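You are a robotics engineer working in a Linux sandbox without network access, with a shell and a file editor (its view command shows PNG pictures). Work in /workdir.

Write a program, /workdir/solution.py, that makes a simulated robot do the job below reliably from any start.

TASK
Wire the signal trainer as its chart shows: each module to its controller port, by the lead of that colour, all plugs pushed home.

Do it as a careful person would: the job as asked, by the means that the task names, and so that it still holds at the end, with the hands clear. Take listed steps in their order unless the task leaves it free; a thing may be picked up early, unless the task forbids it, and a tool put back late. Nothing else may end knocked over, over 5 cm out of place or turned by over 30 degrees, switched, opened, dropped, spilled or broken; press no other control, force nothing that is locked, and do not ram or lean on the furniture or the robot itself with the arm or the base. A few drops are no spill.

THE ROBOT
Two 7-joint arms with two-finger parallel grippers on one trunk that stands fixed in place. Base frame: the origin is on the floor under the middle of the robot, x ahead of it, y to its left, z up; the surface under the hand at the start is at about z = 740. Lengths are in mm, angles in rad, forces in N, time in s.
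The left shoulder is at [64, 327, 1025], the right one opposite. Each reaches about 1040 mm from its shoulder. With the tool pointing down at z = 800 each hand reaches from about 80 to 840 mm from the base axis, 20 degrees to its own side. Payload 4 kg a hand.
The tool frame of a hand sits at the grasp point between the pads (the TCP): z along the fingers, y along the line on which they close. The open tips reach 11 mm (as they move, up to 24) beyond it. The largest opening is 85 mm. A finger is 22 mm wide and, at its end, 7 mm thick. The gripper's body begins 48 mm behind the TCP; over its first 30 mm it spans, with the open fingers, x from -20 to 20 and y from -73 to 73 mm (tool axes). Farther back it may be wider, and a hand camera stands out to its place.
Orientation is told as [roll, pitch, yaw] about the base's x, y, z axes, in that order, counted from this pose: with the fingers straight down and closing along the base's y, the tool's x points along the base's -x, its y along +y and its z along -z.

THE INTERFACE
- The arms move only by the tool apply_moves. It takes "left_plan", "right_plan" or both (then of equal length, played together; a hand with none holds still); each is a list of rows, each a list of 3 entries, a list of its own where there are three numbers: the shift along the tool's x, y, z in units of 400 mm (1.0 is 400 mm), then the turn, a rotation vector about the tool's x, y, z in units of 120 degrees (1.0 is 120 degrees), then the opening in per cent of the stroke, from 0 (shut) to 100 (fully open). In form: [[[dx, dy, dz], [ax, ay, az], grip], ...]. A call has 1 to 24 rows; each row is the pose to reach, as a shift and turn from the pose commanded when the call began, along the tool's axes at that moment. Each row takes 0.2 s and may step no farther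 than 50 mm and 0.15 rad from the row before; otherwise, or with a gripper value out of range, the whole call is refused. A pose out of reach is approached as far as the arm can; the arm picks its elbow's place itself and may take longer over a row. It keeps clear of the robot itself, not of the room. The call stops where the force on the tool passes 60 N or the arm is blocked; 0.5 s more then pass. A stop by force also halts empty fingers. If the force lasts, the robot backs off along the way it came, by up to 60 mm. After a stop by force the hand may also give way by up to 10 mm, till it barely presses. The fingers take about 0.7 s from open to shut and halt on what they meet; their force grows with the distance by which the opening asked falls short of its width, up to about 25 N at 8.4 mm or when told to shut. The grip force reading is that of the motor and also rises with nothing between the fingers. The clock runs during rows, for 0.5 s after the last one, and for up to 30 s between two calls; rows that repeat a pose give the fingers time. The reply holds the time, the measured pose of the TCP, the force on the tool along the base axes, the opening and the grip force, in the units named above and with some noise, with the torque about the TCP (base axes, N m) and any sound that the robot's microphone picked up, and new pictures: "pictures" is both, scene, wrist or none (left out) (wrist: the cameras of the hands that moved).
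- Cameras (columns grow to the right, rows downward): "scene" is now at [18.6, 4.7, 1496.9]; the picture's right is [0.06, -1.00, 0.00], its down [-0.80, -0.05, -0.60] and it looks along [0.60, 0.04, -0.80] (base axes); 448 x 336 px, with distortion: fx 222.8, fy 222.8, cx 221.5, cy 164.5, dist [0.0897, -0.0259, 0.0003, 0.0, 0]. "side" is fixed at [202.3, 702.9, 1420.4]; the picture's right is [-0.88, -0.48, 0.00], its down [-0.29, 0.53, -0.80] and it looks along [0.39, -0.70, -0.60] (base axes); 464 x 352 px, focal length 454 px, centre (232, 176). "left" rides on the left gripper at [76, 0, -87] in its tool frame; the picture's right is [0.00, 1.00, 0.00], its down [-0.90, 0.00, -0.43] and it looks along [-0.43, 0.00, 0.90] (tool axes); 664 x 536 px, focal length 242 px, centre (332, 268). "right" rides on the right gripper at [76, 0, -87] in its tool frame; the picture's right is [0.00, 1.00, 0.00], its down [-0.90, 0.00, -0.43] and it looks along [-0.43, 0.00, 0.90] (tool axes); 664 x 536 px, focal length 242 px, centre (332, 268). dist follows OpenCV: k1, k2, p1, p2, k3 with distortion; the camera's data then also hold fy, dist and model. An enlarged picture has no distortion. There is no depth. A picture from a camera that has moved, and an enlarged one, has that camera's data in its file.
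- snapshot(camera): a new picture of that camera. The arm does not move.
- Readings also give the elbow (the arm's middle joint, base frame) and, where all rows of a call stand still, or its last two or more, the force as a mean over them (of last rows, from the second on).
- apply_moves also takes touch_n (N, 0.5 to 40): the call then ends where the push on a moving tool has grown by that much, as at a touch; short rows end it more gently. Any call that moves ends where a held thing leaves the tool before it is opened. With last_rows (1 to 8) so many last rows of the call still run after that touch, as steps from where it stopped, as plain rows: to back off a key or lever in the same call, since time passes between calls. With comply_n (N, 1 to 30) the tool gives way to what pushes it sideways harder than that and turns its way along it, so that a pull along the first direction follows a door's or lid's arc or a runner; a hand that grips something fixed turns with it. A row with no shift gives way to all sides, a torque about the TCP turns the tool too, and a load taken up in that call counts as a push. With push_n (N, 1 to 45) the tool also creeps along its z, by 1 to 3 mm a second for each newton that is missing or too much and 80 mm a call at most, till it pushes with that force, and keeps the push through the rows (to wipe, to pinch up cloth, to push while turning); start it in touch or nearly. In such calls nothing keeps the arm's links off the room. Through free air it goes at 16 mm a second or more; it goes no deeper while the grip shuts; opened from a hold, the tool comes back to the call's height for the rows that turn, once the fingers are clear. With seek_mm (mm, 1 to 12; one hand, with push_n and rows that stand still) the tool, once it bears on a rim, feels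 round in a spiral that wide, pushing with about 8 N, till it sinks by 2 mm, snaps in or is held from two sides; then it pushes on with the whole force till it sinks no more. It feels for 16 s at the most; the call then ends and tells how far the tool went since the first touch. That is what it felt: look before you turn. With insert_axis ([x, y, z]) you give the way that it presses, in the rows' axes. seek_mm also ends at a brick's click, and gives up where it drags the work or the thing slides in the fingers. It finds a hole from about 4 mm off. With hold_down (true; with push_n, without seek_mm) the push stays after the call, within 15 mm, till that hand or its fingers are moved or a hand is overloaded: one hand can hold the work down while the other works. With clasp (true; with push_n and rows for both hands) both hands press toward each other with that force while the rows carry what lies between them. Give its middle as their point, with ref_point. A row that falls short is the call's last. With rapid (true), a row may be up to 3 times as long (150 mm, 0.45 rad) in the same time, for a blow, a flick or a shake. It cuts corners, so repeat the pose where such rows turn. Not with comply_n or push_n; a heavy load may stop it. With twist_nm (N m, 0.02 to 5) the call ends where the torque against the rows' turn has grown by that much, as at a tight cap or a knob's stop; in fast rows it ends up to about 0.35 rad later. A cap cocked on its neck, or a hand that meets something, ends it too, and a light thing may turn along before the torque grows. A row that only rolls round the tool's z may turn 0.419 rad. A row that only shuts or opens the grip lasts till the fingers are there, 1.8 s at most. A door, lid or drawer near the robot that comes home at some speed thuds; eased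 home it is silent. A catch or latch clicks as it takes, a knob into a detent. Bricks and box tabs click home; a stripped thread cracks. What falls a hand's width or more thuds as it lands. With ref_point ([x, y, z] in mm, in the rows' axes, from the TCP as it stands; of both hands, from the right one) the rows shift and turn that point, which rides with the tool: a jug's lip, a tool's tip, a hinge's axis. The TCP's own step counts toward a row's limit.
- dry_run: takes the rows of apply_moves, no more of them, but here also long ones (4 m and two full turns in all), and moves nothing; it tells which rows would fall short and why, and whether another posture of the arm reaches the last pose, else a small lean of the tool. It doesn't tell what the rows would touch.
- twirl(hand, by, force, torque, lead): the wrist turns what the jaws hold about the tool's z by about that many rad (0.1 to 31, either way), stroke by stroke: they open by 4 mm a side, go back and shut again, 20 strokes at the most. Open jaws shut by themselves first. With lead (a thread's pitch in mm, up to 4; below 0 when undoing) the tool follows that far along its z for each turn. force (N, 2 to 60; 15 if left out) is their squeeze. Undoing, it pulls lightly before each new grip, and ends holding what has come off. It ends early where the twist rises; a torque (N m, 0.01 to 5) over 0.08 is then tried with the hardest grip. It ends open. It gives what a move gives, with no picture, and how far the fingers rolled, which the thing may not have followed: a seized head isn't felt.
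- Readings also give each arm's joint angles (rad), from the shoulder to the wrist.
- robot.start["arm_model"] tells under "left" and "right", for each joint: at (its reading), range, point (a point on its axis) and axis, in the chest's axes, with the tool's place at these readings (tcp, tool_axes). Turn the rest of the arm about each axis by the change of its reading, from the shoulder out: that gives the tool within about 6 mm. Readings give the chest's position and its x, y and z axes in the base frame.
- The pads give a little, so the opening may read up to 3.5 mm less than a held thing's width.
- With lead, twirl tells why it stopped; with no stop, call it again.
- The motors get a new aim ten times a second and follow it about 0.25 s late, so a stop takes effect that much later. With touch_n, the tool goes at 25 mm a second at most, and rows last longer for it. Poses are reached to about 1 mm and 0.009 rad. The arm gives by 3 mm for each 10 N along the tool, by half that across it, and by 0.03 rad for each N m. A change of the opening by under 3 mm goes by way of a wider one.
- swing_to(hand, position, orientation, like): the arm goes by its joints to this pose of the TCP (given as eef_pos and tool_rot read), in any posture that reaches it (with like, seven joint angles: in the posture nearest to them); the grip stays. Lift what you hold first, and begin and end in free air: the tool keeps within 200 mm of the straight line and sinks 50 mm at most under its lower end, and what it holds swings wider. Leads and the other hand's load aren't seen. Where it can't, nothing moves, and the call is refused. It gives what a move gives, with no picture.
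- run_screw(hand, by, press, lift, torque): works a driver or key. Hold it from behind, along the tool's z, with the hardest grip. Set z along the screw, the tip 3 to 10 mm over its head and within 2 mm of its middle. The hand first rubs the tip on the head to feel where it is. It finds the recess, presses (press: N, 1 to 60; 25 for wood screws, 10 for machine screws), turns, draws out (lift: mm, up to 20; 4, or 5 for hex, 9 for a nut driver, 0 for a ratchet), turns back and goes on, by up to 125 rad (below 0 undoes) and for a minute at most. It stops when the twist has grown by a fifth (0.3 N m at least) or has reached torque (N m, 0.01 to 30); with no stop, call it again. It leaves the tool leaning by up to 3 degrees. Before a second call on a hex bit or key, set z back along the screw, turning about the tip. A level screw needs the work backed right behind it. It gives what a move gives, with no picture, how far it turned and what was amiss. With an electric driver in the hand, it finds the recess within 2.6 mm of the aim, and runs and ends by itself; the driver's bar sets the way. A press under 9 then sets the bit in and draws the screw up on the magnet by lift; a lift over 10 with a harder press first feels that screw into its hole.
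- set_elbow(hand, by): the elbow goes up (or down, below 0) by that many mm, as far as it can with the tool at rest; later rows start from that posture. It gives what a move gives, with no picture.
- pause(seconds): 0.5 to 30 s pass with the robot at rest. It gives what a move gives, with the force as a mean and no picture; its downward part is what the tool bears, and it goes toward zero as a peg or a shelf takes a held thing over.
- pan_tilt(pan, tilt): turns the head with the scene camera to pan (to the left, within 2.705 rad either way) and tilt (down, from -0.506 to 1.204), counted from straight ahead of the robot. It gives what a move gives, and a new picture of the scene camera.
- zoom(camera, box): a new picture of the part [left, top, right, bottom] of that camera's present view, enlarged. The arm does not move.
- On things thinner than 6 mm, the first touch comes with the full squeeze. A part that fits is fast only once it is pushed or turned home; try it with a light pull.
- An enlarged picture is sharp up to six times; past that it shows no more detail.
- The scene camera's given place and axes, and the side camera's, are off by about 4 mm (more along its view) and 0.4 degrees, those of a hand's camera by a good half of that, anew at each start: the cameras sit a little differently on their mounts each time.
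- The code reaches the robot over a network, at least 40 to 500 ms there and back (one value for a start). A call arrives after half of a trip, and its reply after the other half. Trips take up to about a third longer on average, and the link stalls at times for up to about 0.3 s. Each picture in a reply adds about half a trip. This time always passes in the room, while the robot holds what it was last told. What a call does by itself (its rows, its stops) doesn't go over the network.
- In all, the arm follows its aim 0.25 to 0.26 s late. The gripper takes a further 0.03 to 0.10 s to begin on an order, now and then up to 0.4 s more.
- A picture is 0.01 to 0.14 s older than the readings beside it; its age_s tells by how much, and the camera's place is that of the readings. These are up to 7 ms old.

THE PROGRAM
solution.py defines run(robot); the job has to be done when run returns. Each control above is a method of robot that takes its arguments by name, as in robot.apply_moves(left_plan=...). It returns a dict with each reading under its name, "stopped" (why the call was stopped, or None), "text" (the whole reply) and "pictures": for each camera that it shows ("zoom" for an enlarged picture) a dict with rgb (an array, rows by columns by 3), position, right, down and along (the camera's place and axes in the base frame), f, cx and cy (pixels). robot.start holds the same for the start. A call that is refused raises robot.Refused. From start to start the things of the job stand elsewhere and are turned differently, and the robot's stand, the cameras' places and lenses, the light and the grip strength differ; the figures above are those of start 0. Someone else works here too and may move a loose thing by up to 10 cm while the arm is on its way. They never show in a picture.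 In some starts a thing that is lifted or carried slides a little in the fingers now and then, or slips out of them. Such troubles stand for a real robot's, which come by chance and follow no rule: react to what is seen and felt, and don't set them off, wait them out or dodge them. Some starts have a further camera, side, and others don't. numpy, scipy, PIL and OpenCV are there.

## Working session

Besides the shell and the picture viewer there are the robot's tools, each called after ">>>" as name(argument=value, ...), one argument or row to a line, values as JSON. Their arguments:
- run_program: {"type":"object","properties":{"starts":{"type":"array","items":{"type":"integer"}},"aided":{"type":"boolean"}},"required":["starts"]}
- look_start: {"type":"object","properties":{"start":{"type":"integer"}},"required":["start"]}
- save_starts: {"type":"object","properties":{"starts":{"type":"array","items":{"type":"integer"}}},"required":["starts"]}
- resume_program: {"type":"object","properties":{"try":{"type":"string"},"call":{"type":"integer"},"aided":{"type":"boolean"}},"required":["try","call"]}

Start 0 reads:
time_s: 0.0
left_eef_pos: [379.6, 259.6, 1119.4]
left_tool_rot: [0.0, 0.0, 0.002]
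left_ft_force: [0.1, 0.4, -0.1]
left_ft_torque: [0.03, 0.01, 0.0]
left_width: 85.2
left_finger_force: 0.0
left_joint angles: [2.154, -0.55, 1.251, 1.618, 0.524, 1.695, 2.258]
left_elbow: [188.9, 504.6, 1387.4]
right_eef_pos: [441.4, -128.2, 1100.1]
right_tool_rot: [0.0, 0.0, 0.0]
right_ft_force: [0.0, -0.4, -0.4]
right_ft_torque: [0.01, 0.0, 0.01]
right_width: 85.0
right_finger_force: 0.1
right_joint angles: [0.106, 0.332, -0.553, 1.333, 0.173, 1.522, 2.499]
right_elbow: [190.5, -320.5, 1423.3]
chest position: [0.0, -0.0, 1024.7]
chest axes: [[1.0, 0.0004, 0.0], [-0.0004, 1.0, 0.0], [0.0, 0.0, 1.0]]
head pan, tilt: [0.063, 0.927]
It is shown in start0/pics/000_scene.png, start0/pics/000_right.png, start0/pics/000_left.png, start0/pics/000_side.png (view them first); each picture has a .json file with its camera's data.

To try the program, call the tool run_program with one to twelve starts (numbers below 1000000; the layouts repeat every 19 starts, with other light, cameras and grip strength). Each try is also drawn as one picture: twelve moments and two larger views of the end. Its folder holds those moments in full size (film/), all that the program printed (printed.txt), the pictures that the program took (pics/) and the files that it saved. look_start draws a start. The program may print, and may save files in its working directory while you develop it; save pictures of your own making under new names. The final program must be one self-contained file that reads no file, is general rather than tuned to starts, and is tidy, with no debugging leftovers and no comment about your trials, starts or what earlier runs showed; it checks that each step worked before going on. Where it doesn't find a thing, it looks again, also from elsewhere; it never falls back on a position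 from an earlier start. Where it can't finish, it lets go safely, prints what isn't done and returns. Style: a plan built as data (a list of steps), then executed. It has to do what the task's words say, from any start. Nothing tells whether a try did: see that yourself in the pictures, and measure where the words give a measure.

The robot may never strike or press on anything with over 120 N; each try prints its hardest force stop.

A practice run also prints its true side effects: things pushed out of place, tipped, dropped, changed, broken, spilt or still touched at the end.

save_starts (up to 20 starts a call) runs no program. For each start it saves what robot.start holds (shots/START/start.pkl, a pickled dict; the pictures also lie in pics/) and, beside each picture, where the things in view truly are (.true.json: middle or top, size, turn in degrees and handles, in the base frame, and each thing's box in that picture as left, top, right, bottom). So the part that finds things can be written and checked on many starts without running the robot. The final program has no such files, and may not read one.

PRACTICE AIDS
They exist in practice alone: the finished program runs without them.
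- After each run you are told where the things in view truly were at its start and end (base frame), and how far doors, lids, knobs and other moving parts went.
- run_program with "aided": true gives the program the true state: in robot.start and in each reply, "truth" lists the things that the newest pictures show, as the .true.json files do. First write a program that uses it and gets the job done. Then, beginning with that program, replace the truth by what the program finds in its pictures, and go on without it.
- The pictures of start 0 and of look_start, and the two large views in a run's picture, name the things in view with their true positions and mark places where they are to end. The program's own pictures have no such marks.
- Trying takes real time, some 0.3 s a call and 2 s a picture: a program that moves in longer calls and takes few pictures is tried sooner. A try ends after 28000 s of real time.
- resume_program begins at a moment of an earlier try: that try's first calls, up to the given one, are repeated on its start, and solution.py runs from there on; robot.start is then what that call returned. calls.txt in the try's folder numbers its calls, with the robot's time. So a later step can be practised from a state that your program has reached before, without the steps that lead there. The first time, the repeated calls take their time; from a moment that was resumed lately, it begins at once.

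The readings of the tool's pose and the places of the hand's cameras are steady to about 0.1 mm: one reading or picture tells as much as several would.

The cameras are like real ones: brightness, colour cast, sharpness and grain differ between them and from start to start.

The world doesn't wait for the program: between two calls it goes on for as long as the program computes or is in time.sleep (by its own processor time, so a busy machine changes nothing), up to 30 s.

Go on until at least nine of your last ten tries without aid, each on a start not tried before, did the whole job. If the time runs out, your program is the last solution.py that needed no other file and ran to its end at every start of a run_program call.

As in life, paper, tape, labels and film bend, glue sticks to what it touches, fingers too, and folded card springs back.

```bash
cd /workdir; ls -laR . | head -50; cat start0/pics/*.json; nproc; free -g; python3 -c "import cv2, scipy, numpy; print(cv2.__version__, scipy.__version__, numpy.__version__)"
```

```text
.:
total 16
drwxr-xr-x  4 agent agent 4096 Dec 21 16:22 .
drwxr-xr-x 22 root  root  4096 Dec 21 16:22 ..
drwxr-xr-x  2 agent agent 4096 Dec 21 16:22 pics
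drwxr-xr-x  3 agent agent 4096 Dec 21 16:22 start0

./pics:
total 8
drwxr-xr-x 2 agent agent 4096 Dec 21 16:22 .
drwxr-xr-x 4 agent agent 4096 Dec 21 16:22 ..

./start0:
total 12
drwxr-xr-x 3 agent agent 4096 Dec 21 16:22 .
drwxr-xr-x 4 agent agent 4096 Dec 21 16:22 ..
drwxr-xr-x 2 agent agent 4096 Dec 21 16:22 pics

./start0/pics:
total 1336
drwxr-xr-x 2 agent agent   4096 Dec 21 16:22 .
drwxr-xr-x 3 agent agent   4096 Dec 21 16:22 ..
-rw-r--r-- 1 agent agent    194 Jan  1  1970 000_left.json
-rw-r--r-- 1 agent agent 427810 Jan  1  1970 000_left.png
-rw-r--r-- 1 agent agent    195 Jan  1  1970 000_right.json
-rw-r--r-- 1 agent agent 417659 Jan  1  1970 000_right.png
-rw-r--r-- 1 agent agent    265 Jan  1  1970 000_scene.json
-rw-r--r-- 1 agent agent 230497 Jan  1  1970 000_scene.png
-rw-r--r-- 1 agent agent    195 Jan  1  1970 000_side.json
-rw-r--r-- 1 agent agent 258114 Jan  1  1970 000_side.png
{"position": [304.0, 259.0, 1204.8], "right": [-0.0008, 1.0, -0.0006], "down": [0.9029, 0.001, 0.4299], "along": [0.4299, -0.0001, -0.9029], "f": 241.8, "cx": 332.0, "cy": 268.0, "age_s": 0.021}{"position": [365.5, -125.9, 1188.1], "right": [-0.0006, 1.0, -0.0003], "down": [0.9027, 0.0007, 0.4302], "along": [0.4302, -0.0001, -0.9027], "f": 241.8, "cx": 332.0, "cy": 268.0, "age_s": 0.04}{"position": [18.6, 4.7, 1496.9], "right": [0.0638, -0.998, 0.0], "down": [-0.798, -0.051, -0.6006], "along": [0.5993, 0.0383, -0.7996], "f": 222.8, "cx": 221.5, "cy": 164.5, "fy": 222.8, "dist": [0.0897, -0.0259, 0.0003, 0.0, 0], "model": "radial", "age_s": 0.034}{"position": [202.3, 702.9, 1420.4], "right": [-0.876, -0.4823, 0.0], "down": [-0.2892, 0.5254, -0.8002], "along": [0.3859, -0.701, -0.5997], "f": 453.5, "cx": 232.0, "cy": 176.0, "age_s": 0.046}2
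               total        used        free      shared  buff/cache   available
Mem:               3           0           3           0           0           3
Swap:              0           0           0
4.12.0 1.16.1 2.3.5
```

View /workdir/start0/pics/000_scene.png

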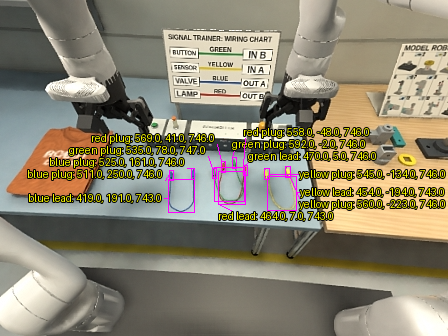

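View /workdir/start0/pics/000_right.png

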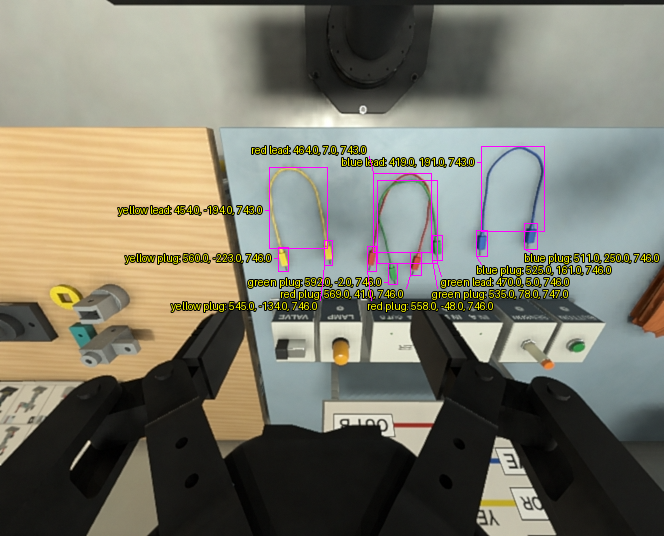

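View /workdir/start0/pics/000_left.png

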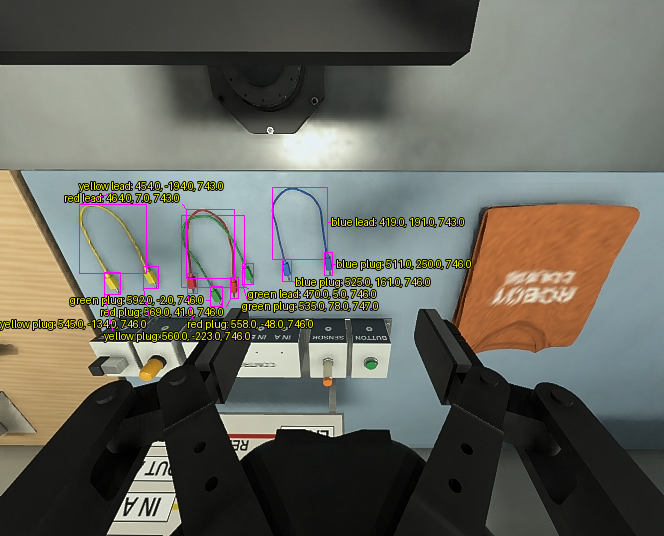

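View /workdir/start0/pics/000_side.png

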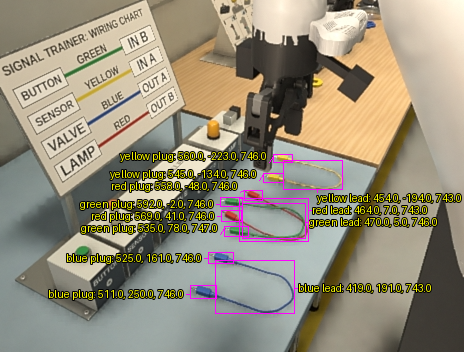

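>>> save_starts(
  starts=[0,1,2,3,4,5,6,7,8,9,10,11,12,13,14,15,16,17,18],
)

```text
shots/0: start.pkl, pics/000_scene.true.json, pics/000_right.true.json, pics/000_left.true.json, pics/000_side.true.json
shots/1: start.pkl, pics/000_scene.true.json, pics/000_right.true.json, pics/000_left.true.json, pics/000_side.true.json
shots/2: start.pkl, pics/000_scene.true.json, pics/000_right.true.json, pics/000_left.true.json, pics/000_side.true.json
shots/3: start.pkl, pics/000_scene.true.json, pics/000_right.true.json, pics/000_left.true.json, pics/000_side.true.json
shots/4: start.pkl, pics/000_scene.true.json, pics/000_right.true.json, pics/000_left.true.json, pics/000_side.true.json
shots/5: start.pkl, pics/000_scene.true.json, pics/000_right.true.json, pics/000_left.true.json, pics/000_side.true.json
shots/6: start.pkl, pics/000_scene.true.json, pics/000_right.true.json, pics/000_left.true.json, pics/000_side.true.json
shots/7: start.pkl, pics/000_scene.true.json, pics/000_right.true.json, pics/000_left.true.json, pics/000_side.true.json
shots/8: start.pkl, pics/000_scene.true.json, pics/000_right.true.json, pics/000_left.true.json, pics/000_side.true.json
shots/9: start.pkl, pics/000_scene.true.json, pics/000_right.true.json, pics/000_left.true.json, pics/000_side.true.json
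shots/10: start.pkl, pics/000_scene.true.json, pics/000_right.true.json, pics/000_left.true.json, pics/000_side.true.json
shots/11: start.pkl, pics/000_scene.true.json, pics/000_right.true.json, pics/000_left.true.json, pics/000_side.true.json
shots/12: start.pkl, pics/000_scene.true.json, pics/000_right.true.json, pics/000_left.true.json, pics/000_side.true.json
shots/13: start.pkl, pics/000_scene.true.json, pics/000_right.true.json, pics/000_left.true.json, pics/000_side.true.json
shots/14: start.pkl, pics/000_scene.true.json, pics/000_right.true.json, pics/000_left.true.json, pics/000_side.true.json
shots/15: start.pkl, pics/000_scene.true.json, pics/000_right.true.json, pics/000_left.true.json, pics/000_side.true.json
shots/16: start.pkl, pics/000_scene.true.json, pics/000_right.true.json, pics/000_left.true.json, pics/000_side.true.json
shots/17: start.pkl, pics/000_scene.true.json, pics/000_right.true.json, pics/000_left.true.json, pics/000_side.true.json
shots/18: start.pkl, pics/000_scene.true.json, pics/000_right.true.json, pics/000_left.true.json, pics/000_side.true.json
```

```bash
cd /workdir; ls shots/0 shots/0/pics; cat shots/0/pics/000_right.true.json; echo; python3 -c "
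import pickle
s=pickle.load(open('shots/0/start.pkl','rb'))
for k,v in s.items():
    if k=='pictures':
        for c,p in v.items(): print(c,{kk:(vv if kk!='rgb' else vv.shape) for kk,vv in p.items()})
    else: print(k,':',v)
"
python3 -c "
import pickle
for i in range(19):
    s=pickle.load(open(f'shots/{i}/start.pkl','rb'))
    print(i, {c:(p['rgb'].shape[:2],p['f']) for c,p in s['pictures'].items()}, s['left_eef_pos'], s['right_eef_pos'], s['chest position'] if 'chest position' in s else None)
"; pip list 2>/dev/null; fc-list | head
```

```text
shots/0:
pics
start.pkl

shots/0/pics:
000_left.json
000_left.png
000_left.true.json
000_right.json
000_right.png
000_right.true.json
000_scene.json
000_scene.png
000_scene.true.json
000_side.json
000_side.png
000_side.true.json
{"time_s": 0.0, "things": [{"name": "blue lead", "centre": [419.0, 191.0, 743.0], "corners": [[373.0, 218.0, 742.0], [379.0, 153.0, 742.0], [501.0, 158.0, 746.0], [488.0, 247.0, 746.0]], "top_z": 746.0, "box": [481, 146, 544, 231]}, {"name": "blue plug", "centre": [511.0, 250.0, 746.0], "size": [13.0, 13.0, 52.0], "yaw": -81.0, "tilt": 90, "foot_top_z": [740.0, 753.0], "box": [524, 223, 537, 249]}, {"name": "blue plug", "centre": [525.0, 161.0, 746.0], "size": [13.0, 13.0, 52.0], "yaw": -81.0, "tilt": 90, "foot_top_z": [740.0, 753.0], "box": [476, 230, 487, 256]}, {"name": "green lead", "centre": [470.0, 5.0, 746.0], "corners": [[414.0, 26.0, 747.0], [439.0, -38.0, 747.0], [568.0, -8.0, 746.0], [512.0, 72.0, 747.0]], "top_z": 747.0, "box": [377, 180, 437, 263]}, {"name": "green plug", "centre": [535.0, 78.0, 747.0], "size": [13.0, 13.0, 52.0], "yaw": -76.0, "tilt": 90, "foot_top_z": [740.0, 753.0], "box": [432, 235, 442, 260]}, {"name": "green plug", "centre": [592.0, -2.0, 746.0], "size": [13.0, 13.0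, 52.0], "yaw": -74.0, "tilt": 90, "foot_top_z": [740.0, 753.0], "box": [388, 263, 397, 284]}, {"name": "red lead", "centre": [464.0, 7.0, 743.0], "corners": [[409.0, -12.0, 742.0], [534.0, -46.0, 746.0], [545.0, 44.0, 746.0], [419.0, 40.0, 742.0]], "top_z": 746.0, "box": [373, 173, 431, 252]}, {"name": "red plug", "centre": [569.0, 41.0, 746.0], "size": [13.0, 13.0, 52.0], "yaw": -97.0, "tilt": 90, "foot_top_z": [740.0, 753.0], "box": [410, 252, 421, 275]}, {"name": "red plug", "centre": [558.0, -48.0, 746.0], "size": [13.0, 13.0, 52.0], "yaw": -96.0, "tilt": 90, "foot_top_z": [740.0, 753.0], "box": [367, 246, 376, 271]}, {"name": "yellow lead", "centre": [454.0, -194.0, 743.0], "corners": [[398.0, -179.0, 742.0], [410.0, -230.0, 742.0], [536.0, -227.0, 746.0], [522.0, -138.0, 746.0]], "top_z": 746.0, "box": [269, 167, 327, 248]}, {"name": "yellow plug", "centre": [545.0, -134.0, 746.0], "size": [13.0, 13.0, 52.0], "yaw": -81.0, "tilt": 90, "foot_top_z": [740.0, 753.0], "box": [324, 240, 332, 265]}, {"name": "yellow plug", "centre": [560.0, -223.0, 746.0], "size": [13.0, 13.0, 52.0], "yaw": -81.0, "tilt": 90, "foot_top_z": [740.0, 753.0], "box": [278, 247, 288, 271]}]}
stopped : None
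text : time_s: 0.0
left_eef_pos: [379.6, 259.6, 1119.4]
left_tool_rot: [0.0, 0.0, 0.002]
left_ft_force: [0.1, 0.4, -0.1]
left_ft_torque: [0.03, 0.01, 0.0]
left_width: 85.2
left_finger_force: 0.0
left_joint angles: [2.154, -0.55, 1.251, 1.618, 0.524, 1.695, 2.258]
left_elbow: [188.9, 504.6, 1387.4]
right_eef_pos: [441.4, -128.2, 1100.1]
right_tool_rot: [0.0, 0.0, 0.0]
right_ft_force: [0.0, -0.4, -0.4]
right_ft_torque: [0.01, 0.0, 0.01]
right_width: 85.0
right_finger_force: 0.1
right_joint angles: [0.106, 0.332, -0.553, 1.333, 0.173, 1.522, 2.499]
right_elbow: [190.5, -320.5, 1423.3]
chest position: [0.0, -0.0, 1024.7]
chest axes: [[1.0, 0.0004, 0.0], [-0.0004, 1.0, 0.0], [0.0, 0.0, 1.0]]
head pan, tilt: [0.063, 0.927]
time_s : 0.0
left_eef_pos : [379.6, 259.6, 1119.4]
left_tool_rot : [0.0, 0.0, 0.002]
left_ft_force : [0.1, 0.4, -0.1]
left_ft_torque : [0.03, 0.01, 0.0]
left_width : 85.2
left_finger_force : 0.0
left_joint angles : [2.154, -0.55, 1.251, 1.618, 0.524, 1.695, 2.258]
left_elbow : [188.9, 504.6, 1387.4]
right_eef_pos : [441.4, -128.2, 1100.1]
right_tool_rot : [0.0, 0.0, 0.0]
right_ft_force : [0.0, -0.4, -0.4]
right_ft_torque : [0.01, 0.0, 0.01]
right_width : 85.0
right_finger_force : 0.1
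right_joint angles : [0.106, 0.332, -0.553, 1.333, 0.173, 1.522, 2.499]
right_elbow : [190.5, -320.5, 1423.3]
chest position : [0.0, -0.0, 1024.7]
chest axes : [[1.0, 0.0004, 0.0], [-0.0004, 1.0, 0.0], [0.0, 0.0, 1.0]]
head pan, tilt : [0.063, 0.927]
scene {'position': array([  18.6,    4.7, 1496.9]), 'right': array([ 0.0638, -0.998 ,  0.    ]), 'down': array([-0.798 , -0.051 , -0.6006]), 'along': array([ 0.5993,  0.0383, -0.7996]), 'f': 222.8, 'cx': 221.5, 'cy': 164.5, 'fy': 222.8, 'dist': array([ 0.0897, -0.0259,  0.0003,  0.    ,  0.    ]), 'model': 'radial', 'age_s': 0.034, 'rgb': (336, 448, 3)}
right {'position': array([ 365.5, -125.9, 1188.1]), 'right': array([-6.e-04,  1.e+00, -3.e-04]), 'down': array([9.027e-01, 7.000e-04, 4.302e-01]), 'along': array([ 4.302e-01, -1.000e-04, -9.027e-01]), 'f': 241.8, 'cx': 332.0, 'cy': 268.0, 'age_s': 0.04, 'rgb': (536, 664, 3)}
left {'position': array([ 304. ,  259. , 1204.8]), 'right': array([-8.e-04,  1.e+00, -6.e-04]), 'down': array([0.9029, 0.001 , 0.4299]), 'along': array([ 4.299e-01, -1.000e-04, -9.029e-01]), 'f': 241.8, 'cx': 332.0, 'cy': 268.0, 'age_s': 0.021, 'rgb': (536, 664, 3)}
side {'position': array([ 202.3,  702.9, 1420.4]), 'right': array([-0.876 , -0.4823,  0.    ]), 'down': array([-0.2892,  0.5254, -0.8002]), 'along': array([ 0.3859, -0.701 , -0.5997]), 'f': 453.5, 'cx': 232.0, 'cy': 176.0, 'age_s': 0.046, 'rgb': (352, 464, 3)}
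arm_model : {'left': {'at': [2.15374, -0.54943, 1.25105, 1.61827, 0.52308, 1.69454, 2.25863], 'range': [[-3.05433, 3.05433], [-2.19911, 2.19911], [-3.05433, 3.05433], [0.03491, 2.53073], [-3.05433, 3.05433], [-2.04204, 2.04204], [-3.05433, 3.05433]], 'point': [[60.0, 330.0, -128.4], [64.5, 327.0, 0.0], [130.3, 415.2, 179.4], [186.3, 503.8, 362.0], [313.2, 340.8, 390.9], [379.8, 259.6, 404.0], [379.7, 259.4, 236.5]], 'axis': [[0.0, 0.0, -1.0], [0.8348, -0.5505, 0.0], [0.2875, 0.4359, 0.8528], [0.7081, 0.5028, -0.4957], [0.6305, -0.7663, 0.1235], [0.7722, 0.6354, -0.0001], [-0.0001, -0.0001, -1.0]], 'slides': [False, False, False, False, False, False, False], 'tcp': [379.7, 259.4, 94.5], 'tool_axes': [[-1.0, -0.0006, 0.0001], [-0.0006, 1.0, -0.0001], [-0.0001, -0.0001, -1.0]]}, 'right': {'at': [0.10612, 0.33249, -0.55362, 1.33378, 0.17261, 1.5228, 2.49879], 'range': [[-3.05433, 3.05433], [-2.19911, 2.19911], [-3.05433, 3.05433], [0.03491, 2.53073], [-3.05433, 3.05433], [-2.04204, 2.04204], [-3.05433, 3.05433]], 'point': [[60.0, -330.0, -128.4], [60.6, -335.3, 0.0], [129.5, -334.4, 198.9], [194.1, -322.1, 398.8], [356.9, -192.2, 389.9], [441.5, -128.6, 384.8], [441.4, -128.4, 217.4]], 'axis': [[0.0, 0.0, 1.0], [-0.1059, 0.9944, 0.0], [-0.3246, -0.0346, -0.9452], [-0.5843, 0.7932, 0.1716], [-0.7993, -0.5991, 0.0479], [-0.5998, 0.8002, 0.0], [-0.0001, -0.0001, 1.0]], 'slides': [False, False, False, False, False, False, False], 'tcp': [441.4, -128.4, 75.3], 'tool_axes': [[-1.0, -0.0005, -0.0001], [-0.0005, 1.0, 0.0001], [0.0001, 0.0001, -1.0]]}}
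0 {'scene': ((336, 448), 222.8), 'right': ((536, 664), 241.8), 'left': ((536, 664), 241.8), 'side': ((352, 464), 453.5)} [379.6, 259.6, 1119.4] [441.4, -128.2, 1100.1] [0.0, -0.0, 1024.7]
1 {'scene': ((336, 448), 167.6), 'right': ((536, 664), 241.8), 'left': ((536, 664), 241.8), 'side': ((352, 464), 483.6)} [501.8, 375.7, 1059.9] [439.6, -135.3, 1084.1] [0.0, -0.1, 1024.7]
2 {'scene': ((336, 448), 181.0), 'right': ((536, 664), 241.8), 'left': ((536, 664), 241.8), 'side': ((352, 464), 483.6)} [452.6, 80.4, 1123.5] [449.0, -306.2, 1042.7] [-0.0, -0.1, 1024.8]
3 {'scene': ((336, 448), 189.6), 'right': ((536, 664), 241.8), 'left': ((536, 664), 241.8), 'side': ((352, 464), 483.6)} [458.1, 292.2, 1050.8] [440.2, -132.3, 1066.0] [-0.1, 0.1, 1024.7]
4 {'scene': ((336, 448), 165.2), 'right': ((536, 664), 241.8), 'left': ((536, 664), 241.8), 'side': ((352, 464), 471.0)} [466.1, 279.2, 1087.8] [421.2, -185.0, 1119.7] [-0.2, -0.1, 1024.7]
5 {'scene': ((336, 448), 214.7), 'right': ((536, 664), 241.8), 'left': ((536, 664), 241.8), 'side': ((352, 464), 433.5)} [503.2, 364.0, 1057.0] [373.7, -43.4, 1023.0] [-0.1, -0.1, 1024.6]
6 {'scene': ((336, 448), 187.6), 'right': ((536, 664), 241.8), 'left': ((536, 664), 241.8), 'side': ((352, 464), 411.4)} [424.3, 177.7, 1092.9] [429.3, -164.5, 1078.4] [0.0, 0.1, 1025.0]
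7 {'scene': ((336, 448), 197.2), 'right': ((536, 664), 241.8), 'left': ((536, 664), 241.8), 'side': ((352, 464), 442.4)} [445.6, 114.1, 1113.7] [411.7, -205.3, 1083.4] [0.1, 0.0, 1024.9]
8 {'scene': ((336, 448), 185.6), 'right': ((536, 664), 241.8), 'left': ((536, 664), 241.8), 'side': ((352, 464), 483.6)} [416.9, 193.9, 1075.5] [514.4, -175.3, 1037.4] [0.1, -0.1, 1024.8]
9 {'scene': ((336, 448), 212.3), 'right': ((536, 664), 241.8), 'left': ((536, 664), 241.8), 'side': ((352, 464), 413.9)} [531.5, 333.3, 1020.0] [436.7, -143.9, 1108.7] [0.0, 0.1, 1024.7]
10 {'scene': ((336, 448), 168.6), 'right': ((536, 664), 241.8), 'left': ((536, 664), 241.8), 'side': ((352, 464), 419.9)} [450.4, 303.8, 1080.3] [454.7, -68.2, 1058.2] [0.0, 0.2, 1024.9]
11 {'scene': ((336, 448), 206.2), 'right': ((536, 664), 241.8), 'left': ((536, 664), 241.8), 'side': ((352, 464), 440.5)} [382.1, 256.8, 1120.3] [451.9, -83.1, 1125.9] [0.0, 0.3, 1024.8]
12 {'scene': ((336, 448), 219.1), 'right': ((536, 664), 241.8), 'left': ((536, 664), 241.8), 'side': ((352, 464), 465.0)} [466.5, 419.1, 1034.5] [374.2, -34.7, 1103.5] [-0.0, 0.1, 1024.9]
13 {'scene': ((336, 448), 188.3), 'right': ((536, 664), 241.8), 'left': ((536, 664), 241.8), 'side': ((352, 464), 482.4)} [486.4, 361.6, 1064.9] [450.8, -91.5, 1030.2] [-0.0, -0.2, 1024.7]
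14 {'scene': ((336, 448), 218.2), 'right': ((536, 664), 241.8), 'left': ((536, 664), 241.8), 'side': ((352, 464), 292.2)} [522.7, 148.0, 1027.0] [403.7, -220.2, 1120.7] [0.1, 0.1, 1024.8]
15 {'scene': ((336, 448), 182.4), 'right': ((536, 664), 241.8), 'left': ((536, 664), 241.8), 'side': ((352, 464), 451.9)} [416.2, 195.9, 1125.9] [422.9, -180.8, 1119.1] [-0.0, 0.0, 1024.8]
16 {'scene': ((336, 448), 176.5), 'right': ((536, 664), 241.8), 'left': ((536, 664), 241.8), 'side': ((352, 464), 483.6)} [429.1, 164.9, 1088.1] [416.1, -195.9, 1083.5] [0.1, 0.1, 1024.8]
17 {'scene': ((336, 448), 179.4), 'right': ((536, 664), 241.8), 'left': ((536, 664), 241.8), 'side': ((352, 464), 456.4)} [439.7, 134.8, 1086.9] [412.6, -202.8, 1113.3] [-0.0, -0.1, 1024.7]
18 {'scene': ((336, 448), 187.8), 'right': ((536, 664), 241.8), 'left': ((536, 664), 241.8), 'side': ((352, 464), 443.2)} [439.7, 134.2, 1077.6] [467.0, -278.0, 1034.2] [0.0, 0.1, 1025.0]bash: fc-list: command not found
```

View /workdir/v/side0.png

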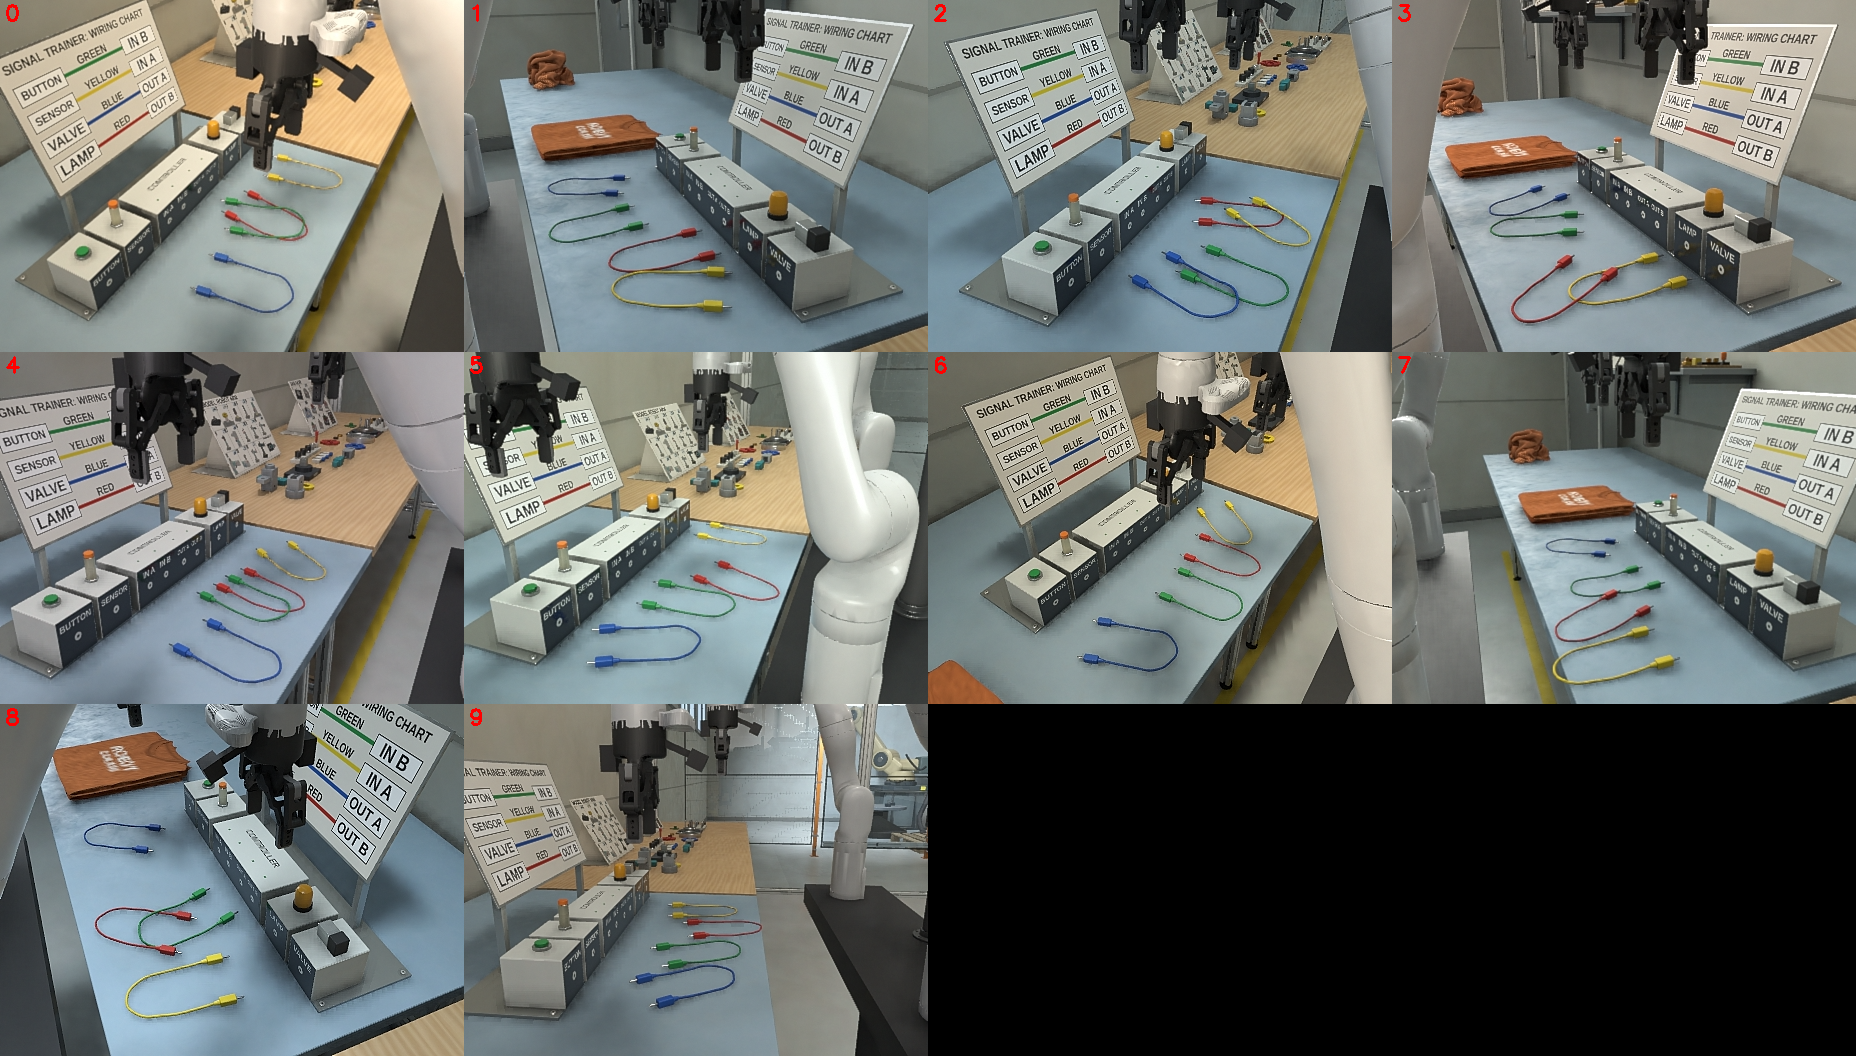

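View /workdir/v/scene0.png

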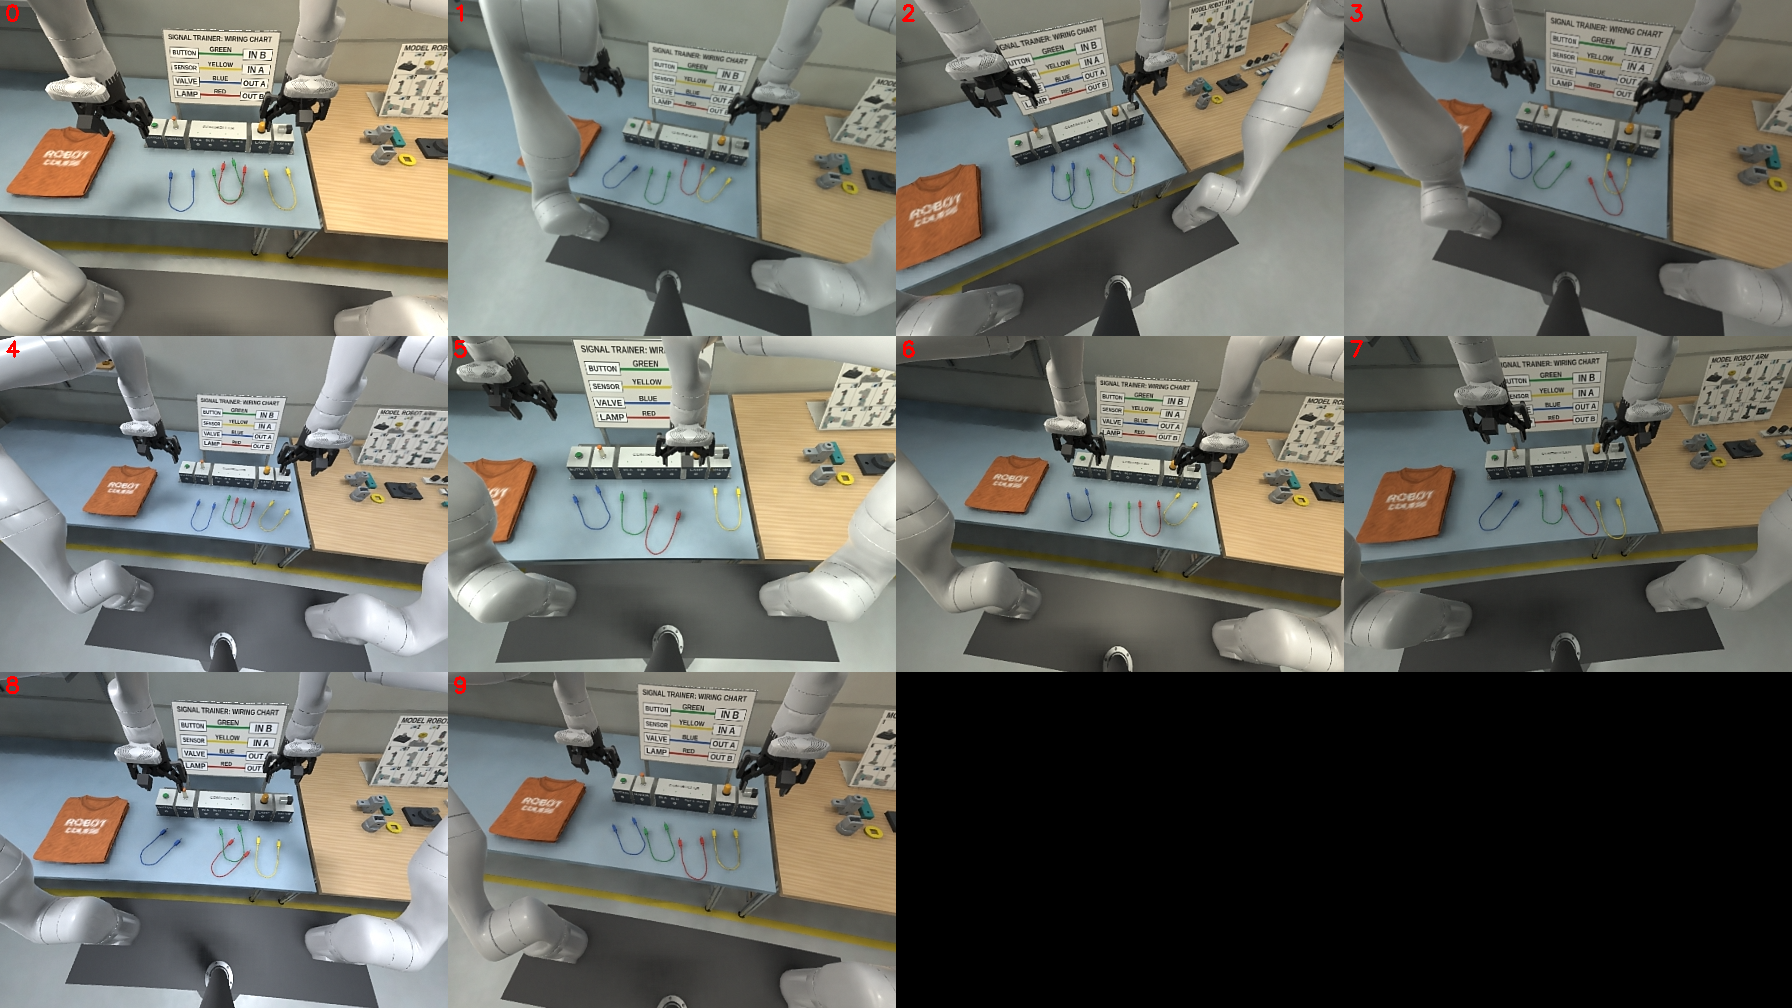

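View /workdir/v/scene1.png

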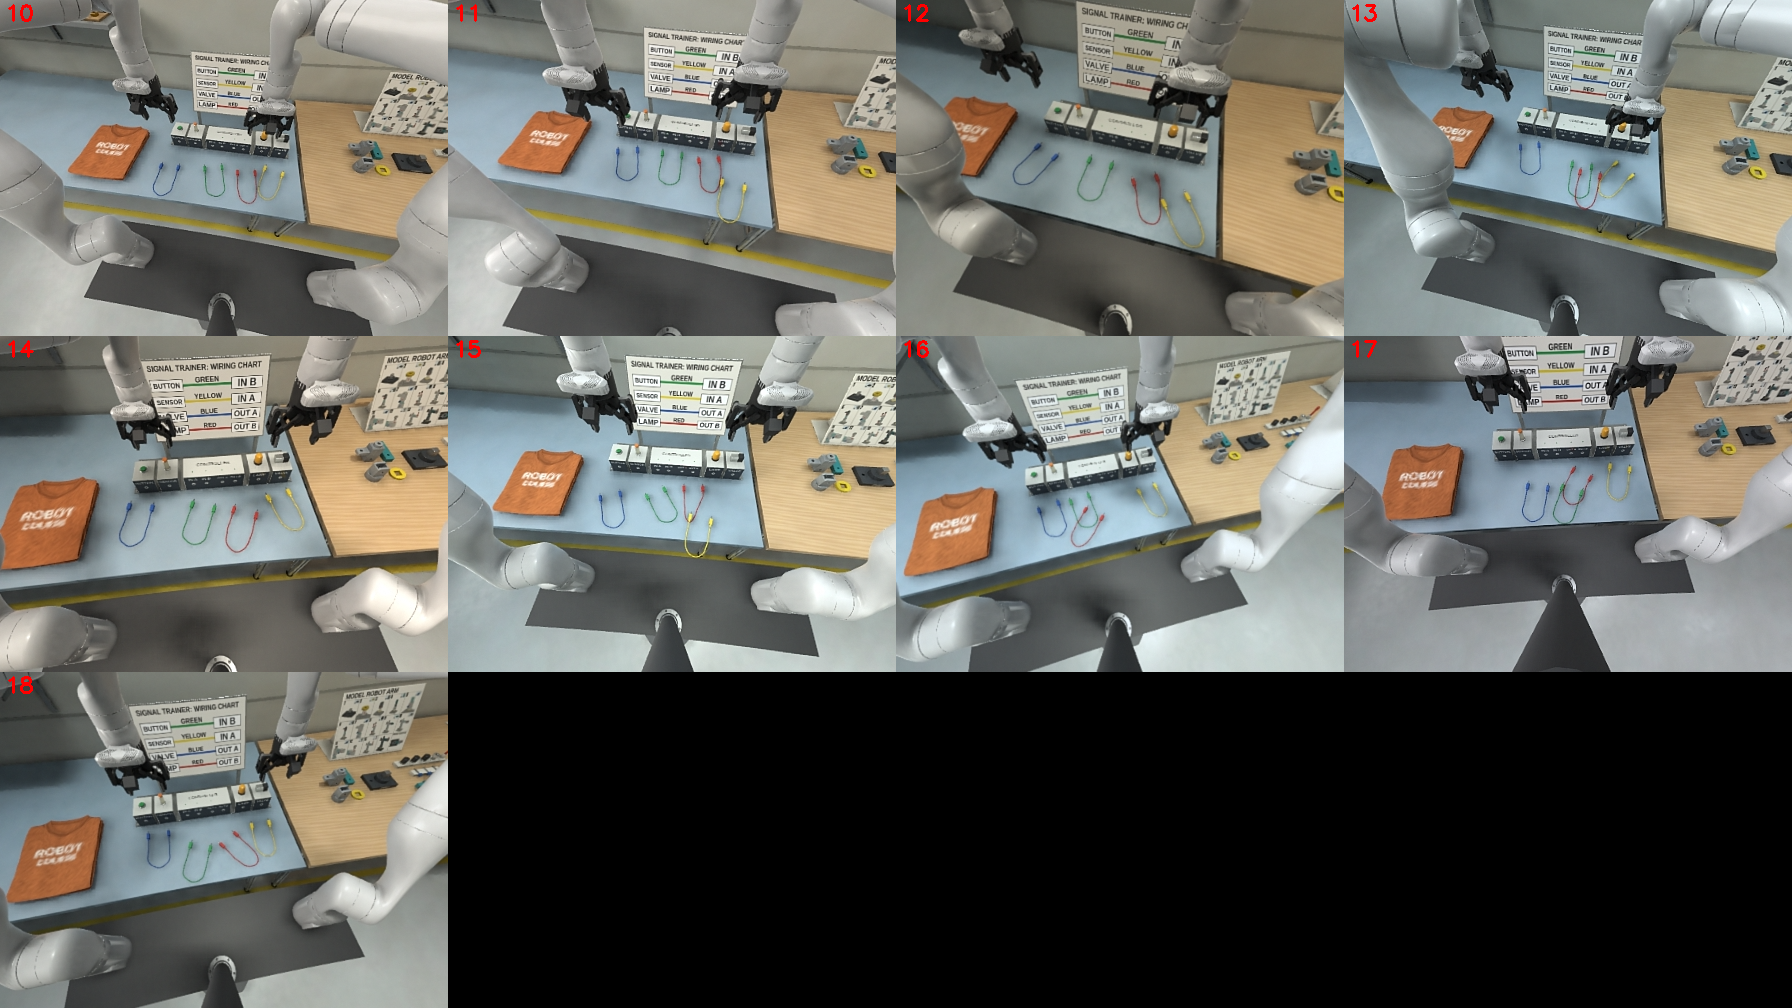

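```bash
cd /workdir; mkdir -p dev; cat > dev/base.py <<'EOF'
import numpy as np, cv2, pickle
from scipy.spatial.transform import Rotation as Rot
R0=np.diag([-1.,1,-1])
def rpy2R(r): return Rot.from_euler('xyz',r).as_matrix()@R0
class H:
    def __init__(s,robot):
        s.r=robot; s.last=robot.start; s.grip={'left':100,'right':100}; s.n=0
    def pose(s,h): return np.array(s.last[h+'_eef_pos'],float), rpy2R(s.last[h+'_tool_rot'])
    def move(s,h,p,R=None,grip=None,step=40,hold=0,**kw):
        while True:
            p0,Ra=s.pose(h)
            if R is None: R=Ra
            if grip is not None: s.grip[h]=grip
            d=Ra.T@(np.array(p,float)-p0); w=Rot.from_matrix(Ra.T@R).as_rotvec()
            n=max(1,int(np.ceil(max(np.linalg.norm(d)/step,np.linalg.norm(w)/0.14))))
            m=min(n,24-hold)
            rows=[[list(d*(i+1)/n/400),list(w*(i+1)/n/np.radians(120)),s.grip[h]] for i in range(m)]
            rows+=[rows[-1]]*hold
            s.last=s.r.apply_moves(**{h+'_plan':rows},**kw)
            if m==n or s.last['stopped']: return s.last
    def save(s,name,p):
        pickle.dump((p,{k:v for k,v in s.last.items() if k!='pictures'}),open(name+'.pkl','wb'))
        cv2.imwrite(name+'.png',p['rgb'][:,:,::-1])
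    def snap(s,c,name):
        p=s.r.snapshot(camera=c)['pictures'][c]; s.save(name,p); return p
    def zoom(s,c,box,name):
        o=s.r.zoom(camera=c,box=box); p=o['pictures']['zoom']; s.save(name,p); return p
EOF
cat dev/base.py > solution.py; cat >> solution.py <<'EOF'
def run(robot):
    h=H(robot)
    p=h.zoom('scene',[150,20,290,120],'a_chart'); print({k:(v if k!='rgb' else v.shape) for k,v in p.items()})
    h.zoom('scene',[135,100,305,170],'a_trainer')
    o=h.move('right',[520,-80,900],rpy2R([0,0,0])); print(o['text'])
    h.snap('right','b1')
    o=h.move('right',[600,-40,830],rpy2R([0,0,0]),grip=35); print(o['text'])
    h.snap('right','b2')
    p=h.zoom('right',[232,200,432,400],'b2z'); print({k:(v if k!='rgb' else v.shape) for k,v in p.items()})
    o=h.move('right',[560,-40,860],rpy2R([0,-0.6,0]),grip=100); print(o['text'])
    h.snap('right','b3')
    p=h.zoom('right',[132,150,532,350],'b3z'); print({k:(v if k!='rgb' else v.shape) for k,v in p.items()})
    h.zoom('side',[0,200,150,330],'c1')
EOF
```

```text
(no output)
```

>>> run_program(
  starts=[0],
  aided=true,
)

```text
start 0: the program ran to its end; ended at 8 s after 11 calls; force stops 0; side effects: none; picture: runs/002_start0/film.png
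truly, at the start (base frame, mm): blue lead middle [419.0, 191.0, 743.0]; blue plug middle [511.0, 250.0, 746.0], turned -81.0 degrees; blue plug middle [525.0, 161.0, 746.0], turned -81.0 degrees; green lead middle [470.0, 5.0, 746.0]; green plug middle [535.0, 78.0, 747.0], turned -76.0 degrees; green plug middle [592.0, -2.0, 746.0], turned -74.0 degrees; red lead middle [464.0, 7.0, 743.0]; red plug middle [569.0, 41.0, 746.0], turned -97.0 degrees; red plug middle [558.0, -48.0, 746.0], turned -96.0 degrees; yellow lead middle [454.0, -194.0, 743.0]; yellow plug middle [545.0, -134.0, 746.0], turned -81.0 degrees; yellow plug middle [560.0, -223.0, 746.0], turned -81.0 degrees
truly, at the end (base frame, mm): blue lead middle [419.0, 191.0, 743.0]; blue plug middle [511.0, 250.0, 746.0], turned -81.0 degrees; blue plug middle [525.0, 161.0, 746.0], turned -81.0 degrees; green lead middle [470.0, 5.0, 746.0]; green plug middle [535.0, 78.0, 747.0], turned -76.0 degrees; green plug middle [592.0, -2.0, 746.0], turned -74.0 degrees; red lead middle [464.0, 7.0, 743.0]; red plug middle [569.0, 41.0, 746.0], turned -97.0 degrees; red plug middle [558.0, -48.0, 746.0], turned -96.0 degrees; yellow lead middle [454.0, -194.0, 743.0]; yellow plug middle [545.0, -134.0, 746.0], turned -81.0 degrees; yellow plug middle [560.0, -223.0, 746.0], turned -81.0 degrees
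ft_force: [0.1, 0.4, -0.3]
right_ft_torque: [-0.06, 0.03, -0.04]
right_width: 85.0
right_finger_force: 0.0
right_joint angles: [0.222, 0.693, -0.483, 1.435, 0.34, 1.1, 2.377]
right_elbow: [321.8, -279.1, 1349.5]
right joints allow a turn about the tool's z of: [6.283, -1.222]
chest position: [0.0, -0.0, 1024.7]
chest axes: [[1.0, 0.0, 0.0], [0.0, 1.0, 0.0], [0.0, 0.0, 1.0]]
head pan, tilt: [0.063, 0.927]
time_s: 4.1
left_eef_pos: [379.5, 259.6, 1119.4]
left_tool_rot: [0.0, 0.0, 0.002]
left_ft_force: [0.0, 0.7, 0.1]
left_ft_torque: [0.03, 0.0, -0.01]
left_width: 85.2
left_finger_force: 0.0
left_joint angles: [2.152, -0.55, 1.25, 1.62, 0.524, 1.695, 2.258]
left_elbow: [188.9, 504.6, 1387.4]
right_eef_pos: [601.3, -42.0, 829.3]
right_tool_rot: [-0.002, 0.005, 0.002]
right_ft_force: [-0.8, 0.2, 0.6]
right_ft_torque: [-0.01, 0.0, 0.01]
right_width: 29.6
right_finger_force: 0.1
right_joint angles: [0.291, 0.965, -0.44, 1.11, 0.393, 1.148, 2.419]
right_elbow: [388.6, -233.9, 1267.1]
right joints allow a turn about the tool's z of: [6.283, -0.873]
chest position: [0.0, -0.0, 1024.7]
chest axes: [[1.0, 0.0, 0.0], [0.0, 1.0, 0.0], [0.0, 0.0, 1.0]]
head pan, tilt: [0.063, 0.927]
{'position': array([524.7, -40.3, 917.3]), 'right': array([-6.e-04,  1.e+00, -5.e-04]), 'down': array([9.032e-01, 8.000e-04, 4.291e-01]), 'along': array([ 4.291e-01, -2.000e-04, -9.032e-01]), 'f': 648.0, 'cx': 332.0, 'cy': 182.2, 'age_s': 0.025, 'rgb': (536, 664, 3)}
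time_s: 6.6
left_eef_pos: [379.6, 259.5, 1119.4]
left_tool_rot: [0.0, 0.002, 0.002]
left_ft_force: [0.1, -0.1, 0.2]
left_ft_torque: [0.05, 0.01, 0.01]
left_width: 85.2
left_finger_force: 0.1
left_joint angles: [2.154, -0.55, 1.251, 1.618, 0.522, 1.695, 2.258]
left_elbow: [188.9, 504.6, 1387.4]
right_eef_pos: [559.8, -40.2, 860.9]
right_tool_rot: [0.009, -0.607, -0.007]
right_ft_force: [0.0, -0.3, 0.0]
right_ft_torque: [0.01, 0.02, -0.01]
right_width: 85.2
right_finger_force: 0.0
right_joint angles: [0.927, 0.63, 0.293, 1.887, 0.899, 0.276, 1.581]
right_elbow: [216.1, -134.2, 1366.6]
right joints allow a turn about the tool's z of: [6.283, -1.745]
chest position: [0.0, -0.0, 1024.7]
chest axes: [[1.0, 0.0, 0.0], [0.0, 1.0, 0.0], [0.0, 0.0, 1.0]]
head pan, tilt: [0.063, 0.927]
{'position': array([447.7, -37.6, 889.6]), 'right': array([0.0019, 1.    , 0.0044]), 'down': array([ 0.4951, -0.0048,  0.8688]), 'along': array([ 8.688e-01,  6.000e-04, -4.951e-01]), 'f': 401.4, 'cx': 332.0, 'cy': 297.9, 'age_s': 0.018, 'rgb': (536, 664, 3)}
```

```bash
cd /workdir; ls -R runs/002_start0 | head -70; cat runs/002_start0/calls.txt | cut -c1-200; head -c 1500 runs/002_start0/printed.txt; cd runs/002_start0; python3 -c "
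import cv2,numpy as np
ims=[cv2.imread(n+'.png') for n in ['a_chart','a_trainer','c1','b1','b2','b2z','b3','b3z']]
print([i.shape for i in ims])
def pad(i):
    o=np.zeros((536,664,3),np.uint8); o[:i.shape[0],:i.shape[1]]=i; return o
ims=[pad(i) for i in ims]+[pad(ims[0]*0)]
cv2.imwrite('/workdir/v/m.png',np.vstack([np.hstack(ims[j:j+3]) for j in range(0,9,3)]))
"
```

```text
runs/002_start0:
a_chart.pkl
a_chart.png
a_trainer.pkl
a_trainer.png
b1.pkl
b1.png
b2.pkl
b2.png
b2z.pkl
b2z.png
b3.pkl
b3.png
b3z.pkl
b3z.png
c1.pkl
c1.png
calls.txt
film
film.png
pics
printed.txt
solution.py

runs/002_start0/film:
00_0s.png
01_0s.png
02_0s.png
03_7s.png
04_7s.png
05_7s.png
06_7s.png
07_7s.png
08_7s.png
09_8s.png
10_8s.png
11_8s.png

runs/002_start0/pics:
000_left.json
000_left.png
000_right.json
000_right.png
000_scene.json
000_scene.png
000_side.json
000_side.png
001_zoom.json
001_zoom.png
002_zoom.json
002_zoom.png
004_right.json
004_right.png
006_right.json
006_right.png
007_zoom.json
007_zoom.png
010_right.json
010_right.png
011_zoom.json
011_zoom.png
012_zoom.json
012_zoom.png
1 0.2 s zoom
2 0.5 s zoom
3 2.5 s apply_moves
4 2.6 s snapshot
5 4.1 s apply_moves
6 4.2 s snapshot
7 4.6 s zoom
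8 6.6 s apply_moves
9 6.8 s snapshot
10 7.1 s zoom
11 7.4 s zoom
{'position': array([  18.7,    4.7, 1496.9]), 'right': array([ 0.0633, -0.998 ,  0.    ]), 'down': array([-0.798 , -0.0506, -0.6006]), 'along': array([ 0.5994,  0.038 , -0.7996]), 'f': 721.0, 'cx': 228.6, 'cy': 464.2, 'age_s': 0.047, 'rgb': (333, 448, 3)}
time_s: 2.5
left_eef_pos: [379.6, 259.6, 1119.4]
left_tool_rot: [0.0, 0.0, 0.002]
left_ft_force: [-0.5, -0.7, 0.2]
left_ft_torque: [-0.01, 0.01, 0.02]
left_width: 85.2
left_finger_force: 0.0
left_joint angles: [2.154, -0.55, 1.25, 1.618, 0.524, 1.695, 2.258]
left_elbow: [188.9, 504.6, 1387.4]
right_eef_pos: [519.0, -78.8, 899.7]
right_tool_rot: [-0.002, 0.001, 0.0]
right_ft_force: [0.1, 0.4, -0.3]
right_ft_torque: [-0.06, 0.03, -0.04]
right_width: 85.0
right_finger_force: 0.0
right_joint angles: [0.222, 0.693, -0.483, 1.435, 0.34, 1.1, 2.377]
right_elbow: [321.8, -279.1, 1349.5]
right joints allow a turn about the tool's z of: [6.283, -1.222]
chest position: [0.0, -0.0, 1024.7]
chest axes: [[1.0, 0.0, 0.0], [0.0, 1.0, 0.0], [0.0, 0.0, 1.0]]
head pan, tilt: [0.063, 0.927]
time_s: 4.1
left_eef_pos: [379.5, 259.6, 1119.4]
left_tool_rot: [0.0, 0.0, 0.002]
left_ft_force: [0.0, 0.7, 0.1]
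left_ft_torque: [0.03, 0.0, -0.01]
left_width: 85.2
left_finger_force: 0.0
left_joint angles: [2.152, -0.55, 1.25, 1.62, 0.524, 1.695, 2.258]
left_elbow: [188.9, 504.6, 1387.4]
right_eef_pos: [601.3, -42.0, 829.3]
right_tool_rot: [-0.002, 0.005, 0.002]
right_ft_force: [-0.8, 0.2, 0.6]
right_ft_torque: [-0.01, 0.0, 0.01]
right_width: 29.6
right_fin[(333, 448, 3), (333, 448, 3), (352, 464, 3), (536, 664, 3), (536, 664, 3), (536, 664, 3), (536, 664, 3), (536, 664, 3)]
```

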